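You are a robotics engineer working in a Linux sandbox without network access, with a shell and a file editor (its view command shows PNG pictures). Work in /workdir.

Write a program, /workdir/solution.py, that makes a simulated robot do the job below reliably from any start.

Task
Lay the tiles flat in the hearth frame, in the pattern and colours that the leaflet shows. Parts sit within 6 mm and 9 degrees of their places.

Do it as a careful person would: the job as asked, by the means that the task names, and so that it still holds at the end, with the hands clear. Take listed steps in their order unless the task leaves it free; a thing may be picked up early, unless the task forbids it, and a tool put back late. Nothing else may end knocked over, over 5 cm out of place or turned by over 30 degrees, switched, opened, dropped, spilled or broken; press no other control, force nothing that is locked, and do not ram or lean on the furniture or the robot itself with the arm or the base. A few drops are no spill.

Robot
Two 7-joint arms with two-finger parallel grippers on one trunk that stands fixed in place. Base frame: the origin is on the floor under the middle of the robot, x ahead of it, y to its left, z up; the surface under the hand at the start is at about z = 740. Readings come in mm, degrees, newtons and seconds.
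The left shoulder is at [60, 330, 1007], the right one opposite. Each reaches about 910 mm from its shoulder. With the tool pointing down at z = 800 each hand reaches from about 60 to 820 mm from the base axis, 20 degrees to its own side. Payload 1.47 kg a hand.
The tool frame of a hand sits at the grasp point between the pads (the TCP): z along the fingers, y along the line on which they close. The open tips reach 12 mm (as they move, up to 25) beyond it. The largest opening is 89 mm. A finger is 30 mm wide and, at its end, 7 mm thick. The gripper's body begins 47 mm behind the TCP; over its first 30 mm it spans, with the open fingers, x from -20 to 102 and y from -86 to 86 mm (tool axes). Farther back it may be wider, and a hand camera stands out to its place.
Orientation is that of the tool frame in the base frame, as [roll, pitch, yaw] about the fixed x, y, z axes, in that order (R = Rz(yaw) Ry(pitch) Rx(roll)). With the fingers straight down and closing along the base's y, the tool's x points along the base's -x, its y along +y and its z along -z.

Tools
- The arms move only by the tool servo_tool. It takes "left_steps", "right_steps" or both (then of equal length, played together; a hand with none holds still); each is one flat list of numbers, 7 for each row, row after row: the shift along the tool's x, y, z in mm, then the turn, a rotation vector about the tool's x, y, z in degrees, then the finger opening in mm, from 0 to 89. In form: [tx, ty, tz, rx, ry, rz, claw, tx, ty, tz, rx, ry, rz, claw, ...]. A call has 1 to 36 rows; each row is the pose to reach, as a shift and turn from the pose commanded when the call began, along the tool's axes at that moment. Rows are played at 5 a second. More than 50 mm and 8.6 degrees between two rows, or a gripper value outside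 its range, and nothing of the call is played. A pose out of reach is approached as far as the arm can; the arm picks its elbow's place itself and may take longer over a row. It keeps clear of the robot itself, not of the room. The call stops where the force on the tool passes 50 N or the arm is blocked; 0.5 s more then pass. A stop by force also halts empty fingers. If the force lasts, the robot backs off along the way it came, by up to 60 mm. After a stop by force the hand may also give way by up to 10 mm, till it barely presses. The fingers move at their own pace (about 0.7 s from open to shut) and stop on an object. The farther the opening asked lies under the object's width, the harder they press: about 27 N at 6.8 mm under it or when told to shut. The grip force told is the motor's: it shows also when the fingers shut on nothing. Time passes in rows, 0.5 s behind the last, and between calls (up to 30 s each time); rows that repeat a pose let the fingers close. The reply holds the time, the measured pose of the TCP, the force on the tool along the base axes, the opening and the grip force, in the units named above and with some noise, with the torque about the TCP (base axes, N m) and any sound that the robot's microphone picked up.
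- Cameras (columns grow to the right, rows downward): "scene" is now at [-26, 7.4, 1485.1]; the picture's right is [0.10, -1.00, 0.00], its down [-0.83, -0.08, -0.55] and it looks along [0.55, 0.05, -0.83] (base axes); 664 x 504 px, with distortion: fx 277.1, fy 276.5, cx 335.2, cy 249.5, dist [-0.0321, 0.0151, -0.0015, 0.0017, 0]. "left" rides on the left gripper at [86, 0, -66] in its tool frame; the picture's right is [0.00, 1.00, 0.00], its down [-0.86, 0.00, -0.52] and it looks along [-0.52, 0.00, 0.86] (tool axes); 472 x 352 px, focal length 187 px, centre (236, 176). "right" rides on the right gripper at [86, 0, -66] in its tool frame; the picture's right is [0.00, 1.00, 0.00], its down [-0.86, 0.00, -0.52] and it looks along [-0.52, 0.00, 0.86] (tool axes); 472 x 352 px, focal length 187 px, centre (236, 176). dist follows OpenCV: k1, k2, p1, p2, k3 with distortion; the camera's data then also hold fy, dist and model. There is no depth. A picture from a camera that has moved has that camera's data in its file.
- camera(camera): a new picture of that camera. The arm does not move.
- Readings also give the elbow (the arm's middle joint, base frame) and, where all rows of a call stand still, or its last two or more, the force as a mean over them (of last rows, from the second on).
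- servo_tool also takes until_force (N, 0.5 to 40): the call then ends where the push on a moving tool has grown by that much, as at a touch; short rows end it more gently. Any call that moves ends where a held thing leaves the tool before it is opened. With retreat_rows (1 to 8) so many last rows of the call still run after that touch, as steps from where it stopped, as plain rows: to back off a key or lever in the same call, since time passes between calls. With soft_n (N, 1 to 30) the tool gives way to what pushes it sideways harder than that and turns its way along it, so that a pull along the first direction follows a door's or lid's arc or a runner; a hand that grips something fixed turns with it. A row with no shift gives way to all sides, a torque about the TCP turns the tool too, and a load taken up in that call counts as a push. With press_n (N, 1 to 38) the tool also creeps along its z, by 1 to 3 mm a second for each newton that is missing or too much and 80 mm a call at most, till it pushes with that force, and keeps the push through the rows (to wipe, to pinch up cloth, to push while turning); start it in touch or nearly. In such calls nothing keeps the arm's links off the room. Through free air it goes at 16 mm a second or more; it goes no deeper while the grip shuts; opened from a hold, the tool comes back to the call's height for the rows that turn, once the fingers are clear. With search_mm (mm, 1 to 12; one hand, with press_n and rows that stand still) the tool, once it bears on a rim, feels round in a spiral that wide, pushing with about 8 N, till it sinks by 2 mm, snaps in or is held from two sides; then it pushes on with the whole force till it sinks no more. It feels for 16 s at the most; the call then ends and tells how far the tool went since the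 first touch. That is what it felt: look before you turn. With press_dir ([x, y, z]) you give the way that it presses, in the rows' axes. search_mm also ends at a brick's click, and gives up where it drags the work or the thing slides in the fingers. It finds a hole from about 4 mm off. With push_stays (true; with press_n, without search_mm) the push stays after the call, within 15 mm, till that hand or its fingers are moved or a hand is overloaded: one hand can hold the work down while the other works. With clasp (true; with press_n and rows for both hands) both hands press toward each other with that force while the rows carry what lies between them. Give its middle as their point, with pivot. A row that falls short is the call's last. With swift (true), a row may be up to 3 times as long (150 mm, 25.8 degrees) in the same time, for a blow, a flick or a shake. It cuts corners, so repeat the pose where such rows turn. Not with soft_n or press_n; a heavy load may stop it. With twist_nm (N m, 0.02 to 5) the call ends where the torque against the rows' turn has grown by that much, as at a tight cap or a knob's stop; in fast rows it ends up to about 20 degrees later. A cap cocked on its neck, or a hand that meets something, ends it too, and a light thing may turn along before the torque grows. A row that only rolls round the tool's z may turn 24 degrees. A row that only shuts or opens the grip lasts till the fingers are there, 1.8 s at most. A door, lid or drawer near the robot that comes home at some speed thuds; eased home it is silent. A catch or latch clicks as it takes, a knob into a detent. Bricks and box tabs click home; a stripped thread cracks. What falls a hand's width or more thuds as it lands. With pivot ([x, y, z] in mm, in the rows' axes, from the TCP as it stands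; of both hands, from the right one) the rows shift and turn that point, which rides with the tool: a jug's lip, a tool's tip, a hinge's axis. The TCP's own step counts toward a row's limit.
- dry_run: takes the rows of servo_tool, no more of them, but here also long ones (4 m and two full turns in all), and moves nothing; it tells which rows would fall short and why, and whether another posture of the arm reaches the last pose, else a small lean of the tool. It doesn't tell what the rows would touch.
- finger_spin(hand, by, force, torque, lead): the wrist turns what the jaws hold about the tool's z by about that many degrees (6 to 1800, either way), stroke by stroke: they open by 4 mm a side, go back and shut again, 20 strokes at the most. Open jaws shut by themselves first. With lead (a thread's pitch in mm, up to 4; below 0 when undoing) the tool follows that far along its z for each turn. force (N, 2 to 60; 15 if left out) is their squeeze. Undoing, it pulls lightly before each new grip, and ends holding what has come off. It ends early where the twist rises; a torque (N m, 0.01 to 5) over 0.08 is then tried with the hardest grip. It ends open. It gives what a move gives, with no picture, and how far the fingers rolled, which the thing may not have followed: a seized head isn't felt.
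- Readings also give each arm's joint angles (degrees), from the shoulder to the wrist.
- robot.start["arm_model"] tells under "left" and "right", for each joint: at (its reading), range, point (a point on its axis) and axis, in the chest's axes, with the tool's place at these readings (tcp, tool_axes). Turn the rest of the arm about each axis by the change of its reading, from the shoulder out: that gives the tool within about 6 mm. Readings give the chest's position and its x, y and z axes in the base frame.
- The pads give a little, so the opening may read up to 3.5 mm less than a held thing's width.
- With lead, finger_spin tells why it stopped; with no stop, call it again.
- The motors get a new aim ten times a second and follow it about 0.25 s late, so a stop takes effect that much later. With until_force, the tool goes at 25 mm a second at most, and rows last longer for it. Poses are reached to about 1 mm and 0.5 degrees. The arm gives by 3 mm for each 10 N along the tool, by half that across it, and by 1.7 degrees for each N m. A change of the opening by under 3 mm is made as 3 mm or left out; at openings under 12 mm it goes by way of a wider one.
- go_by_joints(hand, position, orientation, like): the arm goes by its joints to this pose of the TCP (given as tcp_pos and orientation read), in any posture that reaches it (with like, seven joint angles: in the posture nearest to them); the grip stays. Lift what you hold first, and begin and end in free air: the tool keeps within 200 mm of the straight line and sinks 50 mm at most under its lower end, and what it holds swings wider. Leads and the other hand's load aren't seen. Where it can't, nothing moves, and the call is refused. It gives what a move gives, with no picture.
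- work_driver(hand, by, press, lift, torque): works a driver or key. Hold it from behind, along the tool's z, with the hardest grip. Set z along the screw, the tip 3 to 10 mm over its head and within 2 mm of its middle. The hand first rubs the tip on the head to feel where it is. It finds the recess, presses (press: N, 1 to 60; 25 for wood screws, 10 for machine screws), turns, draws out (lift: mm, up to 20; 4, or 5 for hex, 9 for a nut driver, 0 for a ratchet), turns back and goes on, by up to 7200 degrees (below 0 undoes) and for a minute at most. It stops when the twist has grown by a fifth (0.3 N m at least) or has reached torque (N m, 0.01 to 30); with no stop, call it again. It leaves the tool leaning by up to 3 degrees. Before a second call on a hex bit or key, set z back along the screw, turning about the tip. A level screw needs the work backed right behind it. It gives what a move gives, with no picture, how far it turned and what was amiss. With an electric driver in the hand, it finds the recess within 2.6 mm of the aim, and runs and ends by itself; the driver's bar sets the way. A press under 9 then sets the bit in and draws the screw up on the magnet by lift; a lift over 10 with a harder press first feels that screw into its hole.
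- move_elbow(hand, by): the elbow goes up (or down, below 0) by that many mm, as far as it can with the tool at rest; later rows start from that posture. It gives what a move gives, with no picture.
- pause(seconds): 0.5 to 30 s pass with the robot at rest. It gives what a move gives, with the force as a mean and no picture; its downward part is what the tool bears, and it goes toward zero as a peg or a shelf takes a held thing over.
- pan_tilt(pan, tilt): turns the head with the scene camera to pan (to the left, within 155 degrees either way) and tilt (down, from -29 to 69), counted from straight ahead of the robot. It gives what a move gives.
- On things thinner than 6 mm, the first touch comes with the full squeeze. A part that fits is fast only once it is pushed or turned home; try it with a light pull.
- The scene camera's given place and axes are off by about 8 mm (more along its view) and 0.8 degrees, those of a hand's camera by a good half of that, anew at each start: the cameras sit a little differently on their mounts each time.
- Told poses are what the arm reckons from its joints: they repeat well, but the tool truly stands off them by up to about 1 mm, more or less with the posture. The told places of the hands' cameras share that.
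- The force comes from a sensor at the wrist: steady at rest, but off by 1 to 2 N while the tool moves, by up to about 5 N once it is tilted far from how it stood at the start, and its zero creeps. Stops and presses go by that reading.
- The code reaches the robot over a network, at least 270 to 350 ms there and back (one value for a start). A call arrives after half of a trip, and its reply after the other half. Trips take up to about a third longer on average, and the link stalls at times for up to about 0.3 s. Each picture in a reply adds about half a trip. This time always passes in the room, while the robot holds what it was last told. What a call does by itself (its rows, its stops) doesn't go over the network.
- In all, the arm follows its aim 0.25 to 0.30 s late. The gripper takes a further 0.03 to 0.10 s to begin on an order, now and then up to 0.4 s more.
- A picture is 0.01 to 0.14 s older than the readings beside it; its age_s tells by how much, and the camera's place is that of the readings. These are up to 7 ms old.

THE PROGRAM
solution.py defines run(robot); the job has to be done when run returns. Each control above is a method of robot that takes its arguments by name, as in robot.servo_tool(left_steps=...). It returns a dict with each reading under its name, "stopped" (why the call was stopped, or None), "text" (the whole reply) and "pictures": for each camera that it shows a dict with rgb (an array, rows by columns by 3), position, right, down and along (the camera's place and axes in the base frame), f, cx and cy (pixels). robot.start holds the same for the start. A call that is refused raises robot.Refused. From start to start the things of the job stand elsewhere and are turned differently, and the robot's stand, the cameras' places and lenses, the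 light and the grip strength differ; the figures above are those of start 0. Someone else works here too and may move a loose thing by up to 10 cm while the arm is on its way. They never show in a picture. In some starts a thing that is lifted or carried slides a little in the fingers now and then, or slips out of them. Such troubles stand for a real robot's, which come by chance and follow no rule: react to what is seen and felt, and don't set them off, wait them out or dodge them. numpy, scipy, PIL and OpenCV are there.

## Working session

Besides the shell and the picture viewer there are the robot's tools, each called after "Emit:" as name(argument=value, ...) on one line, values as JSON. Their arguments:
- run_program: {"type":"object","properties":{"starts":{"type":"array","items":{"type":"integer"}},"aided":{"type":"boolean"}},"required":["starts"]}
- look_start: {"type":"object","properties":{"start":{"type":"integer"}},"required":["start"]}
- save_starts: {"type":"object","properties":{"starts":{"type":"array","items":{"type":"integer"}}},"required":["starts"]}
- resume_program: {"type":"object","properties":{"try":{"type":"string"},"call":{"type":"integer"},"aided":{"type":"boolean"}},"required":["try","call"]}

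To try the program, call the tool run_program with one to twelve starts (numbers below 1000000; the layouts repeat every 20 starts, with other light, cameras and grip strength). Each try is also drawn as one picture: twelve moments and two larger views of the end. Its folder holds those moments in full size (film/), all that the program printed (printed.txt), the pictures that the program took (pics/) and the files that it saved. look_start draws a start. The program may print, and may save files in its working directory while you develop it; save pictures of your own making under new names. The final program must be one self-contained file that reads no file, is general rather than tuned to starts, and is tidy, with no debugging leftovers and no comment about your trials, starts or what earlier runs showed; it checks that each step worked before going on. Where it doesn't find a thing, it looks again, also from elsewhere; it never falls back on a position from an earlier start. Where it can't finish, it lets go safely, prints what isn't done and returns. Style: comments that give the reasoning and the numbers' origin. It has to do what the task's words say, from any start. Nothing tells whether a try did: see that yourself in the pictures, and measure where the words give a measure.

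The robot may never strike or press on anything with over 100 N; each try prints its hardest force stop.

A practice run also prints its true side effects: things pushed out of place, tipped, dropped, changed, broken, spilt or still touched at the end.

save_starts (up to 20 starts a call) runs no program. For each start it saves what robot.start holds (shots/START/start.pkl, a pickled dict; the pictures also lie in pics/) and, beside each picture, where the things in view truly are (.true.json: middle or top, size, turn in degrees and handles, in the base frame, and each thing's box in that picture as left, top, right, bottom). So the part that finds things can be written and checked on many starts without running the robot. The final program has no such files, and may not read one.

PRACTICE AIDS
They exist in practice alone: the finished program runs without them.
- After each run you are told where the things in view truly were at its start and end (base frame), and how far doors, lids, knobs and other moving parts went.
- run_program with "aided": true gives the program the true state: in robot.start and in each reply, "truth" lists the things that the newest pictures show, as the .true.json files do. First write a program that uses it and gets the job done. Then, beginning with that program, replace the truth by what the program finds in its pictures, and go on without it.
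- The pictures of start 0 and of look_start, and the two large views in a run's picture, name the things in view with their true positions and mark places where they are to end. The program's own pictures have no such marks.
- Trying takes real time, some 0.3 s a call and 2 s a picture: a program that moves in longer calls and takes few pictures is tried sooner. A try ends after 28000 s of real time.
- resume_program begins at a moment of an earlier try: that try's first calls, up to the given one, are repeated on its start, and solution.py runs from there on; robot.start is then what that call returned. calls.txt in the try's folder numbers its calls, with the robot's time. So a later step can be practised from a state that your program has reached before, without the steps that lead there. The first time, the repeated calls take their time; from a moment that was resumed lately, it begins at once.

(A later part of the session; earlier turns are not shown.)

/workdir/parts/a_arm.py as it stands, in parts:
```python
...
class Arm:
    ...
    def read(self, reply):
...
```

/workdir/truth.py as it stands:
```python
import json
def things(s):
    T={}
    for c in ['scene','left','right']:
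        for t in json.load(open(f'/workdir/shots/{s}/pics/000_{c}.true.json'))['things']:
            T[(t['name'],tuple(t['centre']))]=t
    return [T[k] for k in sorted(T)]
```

```bash
cd /workdir && grep -h "^triangle\|^square" runs/007_start[01]/printed.txt | cut -c1-100; python3 - <<'E'
from truth import things
print([t for t in things(6) if 'tri' in t['name']][:2])
E
grep "  mv" runs/009_start6/printed.txt | sed 's/.*->//' | grep -n "gap 2[0-9]"
```

```text
square tile 0 6 kept touch -0.7 20.6 [ 1. -1.] -90.0 0
square tile 1 11.5 kept touch -0.3 44.1 [0. 0.] -90.0 0
square tile 2 6 kept touch 0.0 66.3 [0. 0.] -90.0 0
square tile 3 11.5 kept touch 0.3 88.4 [-1.  0.] -90.0 0
square tile 4 6 kept touch -0.3 110.4 [0. 0.] -90.0 0
square tile 5 11.5 kept touch 0.1 132.5 [ 0. -1.] -90.0 0
square tile 6 6 kept touch -0.5 154.8 [0. 1.] -90.0 0
square tile 7 11.5 kept touch 0.6 177.0 [ 0. -1.] -90.0 0
square tile 8 6 kept touch 0.3 199.2 [0. 0.] -90.0 0
square tile 9 11.5 kept touch 0.0 221.2 [0. 0.] -90.0 0
triangle tile 0 6 kept touch -0.0 244.9 [0.3 0. ] -45.0 0
triangle tile 1 11.5 kept touch 1.3 269.9 [ 0.3 -6. ] -45.0 0
triangle tile 2 6 kept touch -0.1 291.9 [0.3 1. ] -45.0 0
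triangle tile 3 11.5 kept touch 0.3 314.5 [ 1.3 -1. ] -45.0 0
triangle tile 4 6 kept touch -0.1 336.6 [1.3 0. ] -45.0 0
triangle tile 5 11.5 kept touch -0.3 360.3 [ 1.3 -0.2] -46.0 0
triangle tile 6 6 kept touch -0.0 382.7 [0.3 0. ] -45.0 0
triangle tile 7 11.5 kept touch -0.4 405.2 [0.3 0.2] -44.0 0
triangle tile 8 6 kept touch -0.1 427.5 [0.3 0. ] -45.0 0
triangle tile 9 11.5 kept touch 0.6 450.0 [1.3 0.2] -44.0 0
square tile 0 6 kept touch -0.6 17.7 [0. 0.] -90.0 0
square tile 1 11.5 kept touch 0.4 41.2 [-1.  0.] -90.0 0
square tile 2 6 kept touch 0.3 63.4 [0. 0.] -90.0 0
square tile 3 11.5 kept touch -0.5 85.7 [0. 0.] -90.0 0
square tile 4 6 kept touch 0.3 107.8 [-1.  0.] -90.0 0
square tile 5 11.5 kept touch 0.9 129.9 [0. 0.] -90.0 0
square tile 6 6 kept touch -0.1 151.9 [-1.  1.] -90.0 0
square tile 7 11.5 kept touch 0.3 174.0 [0. 0.] -90.0 0
square tile 8 6 kept touch 0.1 196.0 [0. 0.] -90.0 0
square tile 9 11.5 kept touch 0.0 218.4 [-1. -1.] -89.0 0
triangle tile 0 6 kept touch 0.3 241.6 [ 0.3 -1. ] -45.0 0
triangle tile 1 11.5 kept touch -0.3 264.5 [0.3 1. ] -45.0 0
triangle tile 2 6 kept touch 0.1 286.5 [0.3 0.2] -44.0 0
triangle tile 3 11.5 kept touch 0.3 308.7 [0.3 0. ] -45.0 0
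triangle tile 4 6 kept touch 0.2 331.1 [0.3 0. ] -45.0 0
triangle tile 5 11.5 kept touch -0.0 353.4 [ 0.3 -1. ] -45.0 0
triangle tile 6 6 kept touch -0.3 375.6 [0.3 0. ] -45.0 0
triangle tile 7 11.5 kept touch -0.3 397.9 [0.3 0. ] -45.0 0
triangle tile 8 6 kept touch -0.3 420.1 [1.3 0. ] -45.0 0
triangle tile 9 11.5 kept touch -0.0 442.1 [0.3 0. ] -45.0 0
[{'name': 'triangle tile', 'centre': [251.0, 141.0, 758.0], 'size': [38.0, 38.0, 13.0], 'yaw': 80.0, 'tilt': 0, 'foot_top_z': [752.0, 765.0], 'box': [455, 0, 465, 4]}, {'name': 'triangle tile', 'centre': [331.0, -83.0, 758.0], 'size': [38.0, 38.0, 13.0], 'yaw': 72.0, 'tilt': 0, 'foot_top_z': [752.0, 765.0], 'box': [283, 32, 306, 68]}]
67: [243.1 151.5 784.3] -129.2 [-0.2  0.2] F [ 0.4 -0.3  0.5] gap 27.6 
68: [243.2 151.6 829.4] -129.3 [0.1 0. ] F [ 0.5 -0.1 -0.2] gap 27.6 
69: [426.2 106.1 829.9] -89.9 [-0.1  0.2] F [ 0.1 -0.3 -0.2] gap 27.6 
70: [424.5 104.3 807.9] -89.9 [-0.1  0.2] F [ 0.4 -0.1  0.1] gap 27.6 
71: [425.  104.8 802. ] -89.9 [-0.1  0.2] F [0.  0.  0.1] gap 27.6 
```

```bash
cd /workdir && cat > t6.py <<'E'
# labelled colour statistics from the recorded runs: top and side faces
import pickle,numpy as np,cv2,glob
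from truth import things
def unit(a): return np.array([np.cos(np.radians(a)),np.sin(np.radians(a))])
rows=[]
def poly(t):
    s=t['size'];y=t['yaw'];c=np.array(t['centre'][:2]);ex,ey=unit(y),unit(y+90)
    q=[(1,-1),(1,1),(-1,1)] if 'tri' in t['name'] else [(1,-1),(1,1),(-1,1),(-1,-1)]
    return np.array([c+ex*a*s[0]/2+ey*b*s[1]/2 for a,b in q])
def do(p,T,F,tag):
    im=cv2.GaussianBlur(p['rgb'].astype('f4'),(0,0),.8);C=p['position']
    def col(P):
        q=np.array(P,float)-C;z=q@p['along']
        if z<10: return None
        u=int(round(p['f']*q@p['right']/z+p['cx']));v=int(round(p['f']*q@p['down']/z+p['cy']))
        ang=np.degrees(np.arccos(-q[2]/np.linalg.norm(q)))
        if not(0<=u<im.shape[1] and 0<=v<185) or ang>55: return None
        return im[v,u]
    W=[col([*(F+[x,y]),752]) for x in range(-140,200,10) for y in range(-250,251,10) if max(abs(x),abs(y))>115];W=np.array([w for w in W if w is not None])
    if len(W)<30: return
    w=np.median(W,0)
    def add(n,v):
        if v is not None: l=np.log(v+2)-np.log(w+2); rows.append((n,tag,l[0]-l[1],l[2]-l[1],l.mean()))
    for v in W[::12]: add('wood',v)
    if 'shot' in tag:
        for k in range(8): add('floor',col([*(F+unit(45*k)*50),765]))
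    for k in range(4): add('rail',col([*(F+unit(90*k)*90.5),771]))
    for t in T:
        if 'tile' in t['name'] and not t['tilt']:
            P=poly(t);z=t['centre'][2]+.5;c=P.mean(0)
            for q in P: add(t['name'][:3]+' top',col([*(c*.6+q*.4),z+6.5]))
            for a,b in zip(P,np.roll(P,-1,0)):
                m=np.r_[(a+b)/2,z];n=np.r_[(b-a)[1],-(b-a)[0],0]/np.linalg.norm(b-a);d=C-m;r=np.linalg.norm(d)
                if n@d/r*13*187/r>6 and z<760: add(t['name'][:3]+' side',col(m))
for s in range(19):
    d=pickle.load(open(f'shots/{s}/start.pkl','rb'));T=things(s)
    F=np.array([t for t in T if t['name']=='hearth frame'][0]['centre'][:2])
    for c in ['left','right']: do(d['pictures'][c],T,F,f'shot{s}')
for f in glob.glob('runs/00[567]*/log.pkl'):
    s=int(f.split('start')[1].split('/')[0])%20;F=np.array([t for t in things(s) if t['name']=='hearth frame'][0]['centre'][:2])
    for tag,r in pickle.load(open(f,'rb')):
        c=list(r['pictures'])[0]
        if c!='scene' and tag[:3] in('far','cal','aft','nea'): do(r['pictures'][c],r['truth'],F,f)
for n in sorted({r[0] for r in rows}):
    a=np.array([r[2:] for r in rows if r[0]==n])
    print(f'{n:10s}{len(a):5d}',*[np.percentile(a[:,k],[2,15,50,85,98]).round(2) for k in range(3)])
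pickle.dump(rows,open('v/rows.pkl','wb'))
im=np.full((800,1500,3),255,'u1')
C={'woo':(40,140,200),'flo':(150,150,150),'rai':(20,60,110),'squ':(0,0,0),'obl':(0,0,255),'tri':(0,220,220),'cen':(255,0,0),'spa':(0,180,0)}
for r in rows:
    k=3 if 'side' in r[0] else 1
    cv2.circle(im,(int(400+r[2]*350),int(650-r[3]*500)),k,C[r[0][:3]],-1 if k==1 else 1); cv2.circle(im,(int(1150+r[4]*250),int(650-r[3]*500)),k,C[r[0][:3]],-1 if k==1 else 1)
cv2.imwrite('v/a.png',im)
E
python3 t6.py
```

```text
cen side    135 [-0.63 -0.56 -0.37 -0.01  0.06] [-0.11  0.4   0.65  0.74  0.8 ] [-0.63 -0.57 -0.45 -0.05  0.05]
cen top     623 [-0.67 -0.6  -0.5  -0.37 -0.23] [0.6  0.64 0.67 0.74 0.77] [-0.19 -0.05  0.06  0.13  0.17]
floor       280 [-0.33 -0.3  -0.27 -0.23 -0.2 ] [0.27 0.29 0.32 0.35 0.36] [0.17 0.26 0.36 0.44 0.5 ]
obl side     15 [-0.1   0.21  0.43  0.57  0.72] [-0.46 -0.08  0.01  0.17  0.23] [-1.59 -0.94 -0.52 -0.09 -0.05]
obl top     660 [0.23 0.31 0.46 0.65 0.84] [-0.02  0.04  0.12  0.19  0.24] [-0.25 -0.11  0.03  0.13  0.22]
rail        675 [-0.05  0.02  0.17  0.31  0.47] [-0.22 -0.14 -0.    0.07  0.21] [-0.4  -0.25 -0.06  0.11  0.27]
spa side     93 [-0.56 -0.52 -0.39 -0.24 -0.2 ] [-0.16 -0.14 -0.05  0.02  0.08] [-0.75 -0.66 -0.48 -0.25 -0.15]
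spa top     237 [-0.75 -0.59 -0.44 -0.35 -0.24] [-0.13 -0.11 -0.05  0.03  0.07] [-0.27 -0.07  0.02  0.06  0.12]
squ side    103 [-0.34 -0.25 -0.09  0.12  0.21] [-0.01  0.08  0.18  0.29  0.43] [-2.01 -1.76 -1.47 -1.12 -0.73]
squ top    1146 [-0.35 -0.29 -0.23 -0.04  0.1 ] [0.13 0.29 0.35 0.4  0.44] [-0.95 -0.77 -0.48 -0.24 -0.03]
tri side     97 [-0.15 -0.14 -0.09  0.01  0.16] [-0.15 -0.04  0.03  0.14  0.21] [-0.65 -0.34  0.04  0.4   0.86]
tri top     814 [-0.25 -0.2  -0.16 -0.06  0.08] [-0.    0.05  0.11  0.16  0.25] [0.07 0.45 0.59 0.77 0.85]
wood       6493 [-0.58 -0.22 -0.01  0.18  0.39] [-0.2  -0.11 -0.02  0.21  0.72] [-0.8  -0.29  0.02  0.23  0.53]
```

View /workdir/v/a.png

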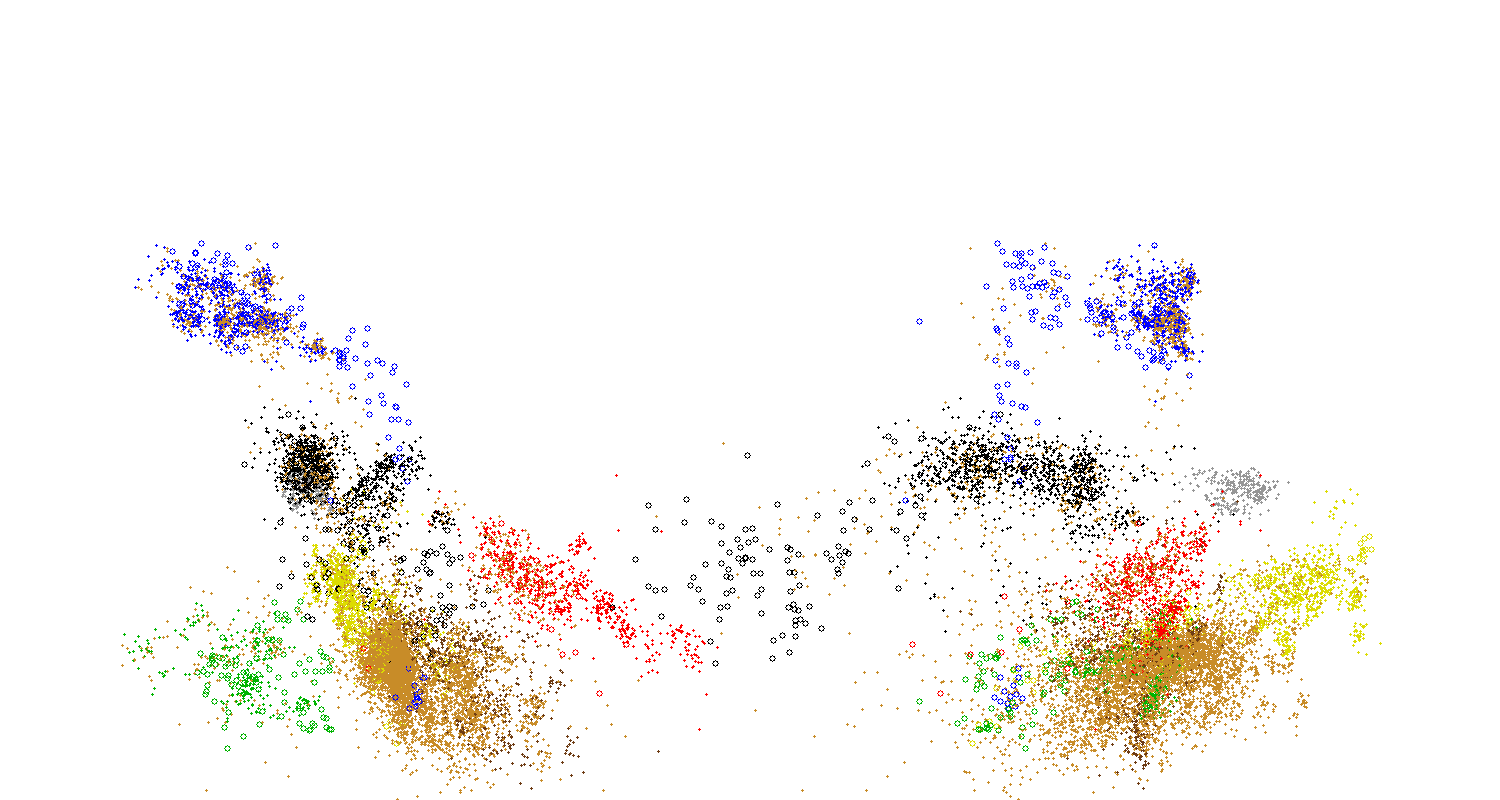

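```bash
cd /workdir && cat > t7.py <<'E'
import pickle,numpy as np,cv2,glob,collections
from truth import things
exec(open('t6.py').read().split('def do(')[0].split('from truth import things')[1])
G=collections.defaultdict(list)
def do(p,T,F,tag):
    im=cv2.GaussianBlur(p['rgb'].astype('f4'),(0,0),.8);C=p['position']
    def col(P):
        q=np.array(P,float)-C;z=q@p['along']
        if z<10: return None
        u=int(round(p['f']*q@p['right']/z+p['cx']));v=int(round(p['f']*q@p['down']/z+p['cy']))
        ang=np.degrees(np.arccos(-q[2]/np.linalg.norm(q)))
        if not(0<=u<im.shape[1] and 0<=v<185) or ang>55: return None
        return im[v,u]
    tiles=[t for t in T if 'tile' in t['name']]
    def free(q): return all(np.linalg.norm(q-t['centre'][:2])>58 for t in tiles)
    fr=[t for t in T if t['name']=='hearth frame']
    if fr and np.linalg.norm(F-fr[0]['centre'][:2])>2: return
    W=[col([*(F+[x,y]),752]) for x in range(-140,200,10) for y in range(-250,251,10) if max(abs(x),abs(y))>115 and free(F+[x,y])];W=np.array([w for w in W if w is not None])
    if len(W)<20: return
    out=[]
    def add(n,v):
        if v is not None: out.append((n,v))
    for v in W[::8]: add('wood',v)
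    for k in range(8):
        if free(F+unit(45*k)*50): add('floor',col([*(F+unit(45*k)*50),765]))
    for k in range(4): add('rail',col([*(F+unit(90*k)*90.5),771]))
    for t in tiles:
        if not t['tilt']:
            P=poly(t);z=t['centre'][2]+.5;c=P.mean(0)
            for q in P: add(t['name'][:3]+' top',col([*(c*.6+q*.4),z+6.5]))
            for a,b in zip(P,np.roll(P,-1,0)):
                m=np.r_[(a+b)/2,z];n=np.r_[(b-a)[1],-(b-a)[0],0]/np.linalg.norm(b-a);d=C-m;r=np.linalg.norm(d)
                if n@d/r*13*187/r>6 and z<760: add(t['name'][:3]+' side',col(m))
    G[tag].append((np.median(W,0),out))
for s in range(19):
    d=pickle.load(open(f'shots/{s}/start.pkl','rb'));T=things(s)
    F=np.array([t for t in T if t['name']=='hearth frame'][0]['centre'][:2])
    for c in ['left','right']: do(d['pictures'][c],T,F,f'shot{s}{c}')
for f in glob.glob('runs/00[567]*/log.pkl'):
    s=int(f.split('start')[1].split('/')[0])%20;F=np.array([t for t in things(s) if t['name']=='hearth frame'][0]['centre'][:2])
    for tag,r in pickle.load(open(f,'rb')):
        c=list(r['pictures'])[0]
        if c!='scene' and tag[:3] in('far','cal','aft','nea'): do(r['pictures'][c],r['truth'],F,f+c)
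rows=[]
for tag,L in G.items():
    fl=np.array([v/v.mean() for w,o in L for n,v in o if n=='floor'])
    if len(fl)<3: continue
    wb=np.median(fl,0)
    if 'run' in tag: print(tag,wb.round(2),fl.std(0).round(3))
    for w,o in L:
        for n,v in o:
            v=v/wb;m=v.mean()+4; rows.append((n,tag,(v[0]-v[1])/m,(v[1]-v[2])/m,np.log(m/((w/wb).mean()+4))))
for n in sorted({r[0] for r in rows}):
    a=np.array([r[2:] for r in rows if r[0]==n])
    print(f'{n:10s}{len(a):5d}',*[np.percentile(a[:,k],[2,15,50,85,98]).round(2) for k in range(3)])
im=np.full((800,1500,3),255,'u1')
C={'woo':(40,140,200),'flo':(150,150,150),'rai':(20,60,110),'squ':(0,0,0),'obl':(0,0,255),'tri':(0,220,220),'cen':(255,0,0),'spa':(0,180,0)}
for r in rows:
    k=3 if 'side' in r[0] else 1
    cv2.circle(im,(int(300+r[2]*400),int(400-r[3]*600)),k,C[r[0][:3]],-1 if k==1 else 1)
    if r[0][:3] in('woo','flo','squ','tri','rai'): cv2.circle(im,(int(1200+r[4]*250),int(700-(r[2]+r[3])*600)),k,C[r[0][:3]],-1 if k==1 else 1)
cv2.imwrite('v/a.png',im)
E
python3 t7.py
```

```text
runs/007_start2/log.pklleft [1.07 1.04 0.89] [0.007 0.006 0.006]
runs/007_start0/log.pklleft [0.8  1.07 1.13] [0.006 0.005 0.007]
runs/005_start0/log.pklright [1.04 1.03 0.93] [0.009 0.006 0.009]
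runs/005_start0/log.pklleft [0.79 1.07 1.13] [0.005 0.007 0.008]
cen side     38 [-0.3  -0.29 -0.27 -0.25 -0.17] [-0.58 -0.55 -0.51 -0.49 -0.38] [-0.91 -0.58 -0.46 -0.2  -0.13]
cen top     203 [-0.33 -0.31 -0.29 -0.26 -0.23] [-0.54 -0.52 -0.5  -0.48 -0.45] [-0.35 -0.17 -0.04 -0.    0.04]
floor       588 [-0.02 -0.01  0.    0.01  0.02] [-0.02 -0.01 -0.    0.01  0.02] [-0.13 -0.05  0.16  0.24  0.34]
obl side     10 [0.58 0.72 0.84 0.95 0.98] [0.05 0.09 0.14 0.19 0.22] [-0.93 -0.73 -0.53 -0.24 -0.18]
obl top     289 [0.51 0.61 0.72 0.78 0.83] [0.05 0.08 0.11 0.15 0.18] [-0.34 -0.23 -0.14 -0.01  0.05]
rail        318 [0.15 0.25 0.32 0.37 0.41] [0.06 0.15 0.22 0.3  0.36] [-0.57 -0.44 -0.3  -0.09  0.06]
spa side     39 [-0.52 -0.43 -0.4  -0.37 -0.35] [0.19 0.2  0.29 0.36 0.4 ] [-0.93 -0.72 -0.64 -0.6  -0.55]
spa top     102 [-0.5  -0.46 -0.43 -0.4  -0.33] [0.25 0.28 0.3  0.33 0.36] [-0.54 -0.46 -0.31 -0.15 -0.07]
squ side     43 [-0.15 -0.11 -0.02  0.11  0.18] [-0.12 -0.05  0.03  0.1   0.16] [-1.97 -1.84 -1.61 -1.03 -0.81]
squ top     873 [-0.1  -0.05 -0.    0.03  0.18] [-0.12 -0.08 -0.05 -0.01  0.17] [-1.09 -0.93 -0.74 -0.46 -0.19]
tri side     36 [0.09 0.1  0.12 0.13 0.15] [0.15 0.18 0.21 0.22 0.25] [-0.18 -0.15 -0.06  0.09  0.28]
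tri top     553 [0.05 0.06 0.07 0.09 0.19] [0.13 0.15 0.16 0.18 0.24] [-0.13  0.27  0.42  0.56  0.64]
wood       1734 [0.2  0.24 0.26 0.28 0.3 ] [0.2  0.24 0.27 0.3  0.33] [-0.36 -0.13  0.01  0.13  0.26]
```

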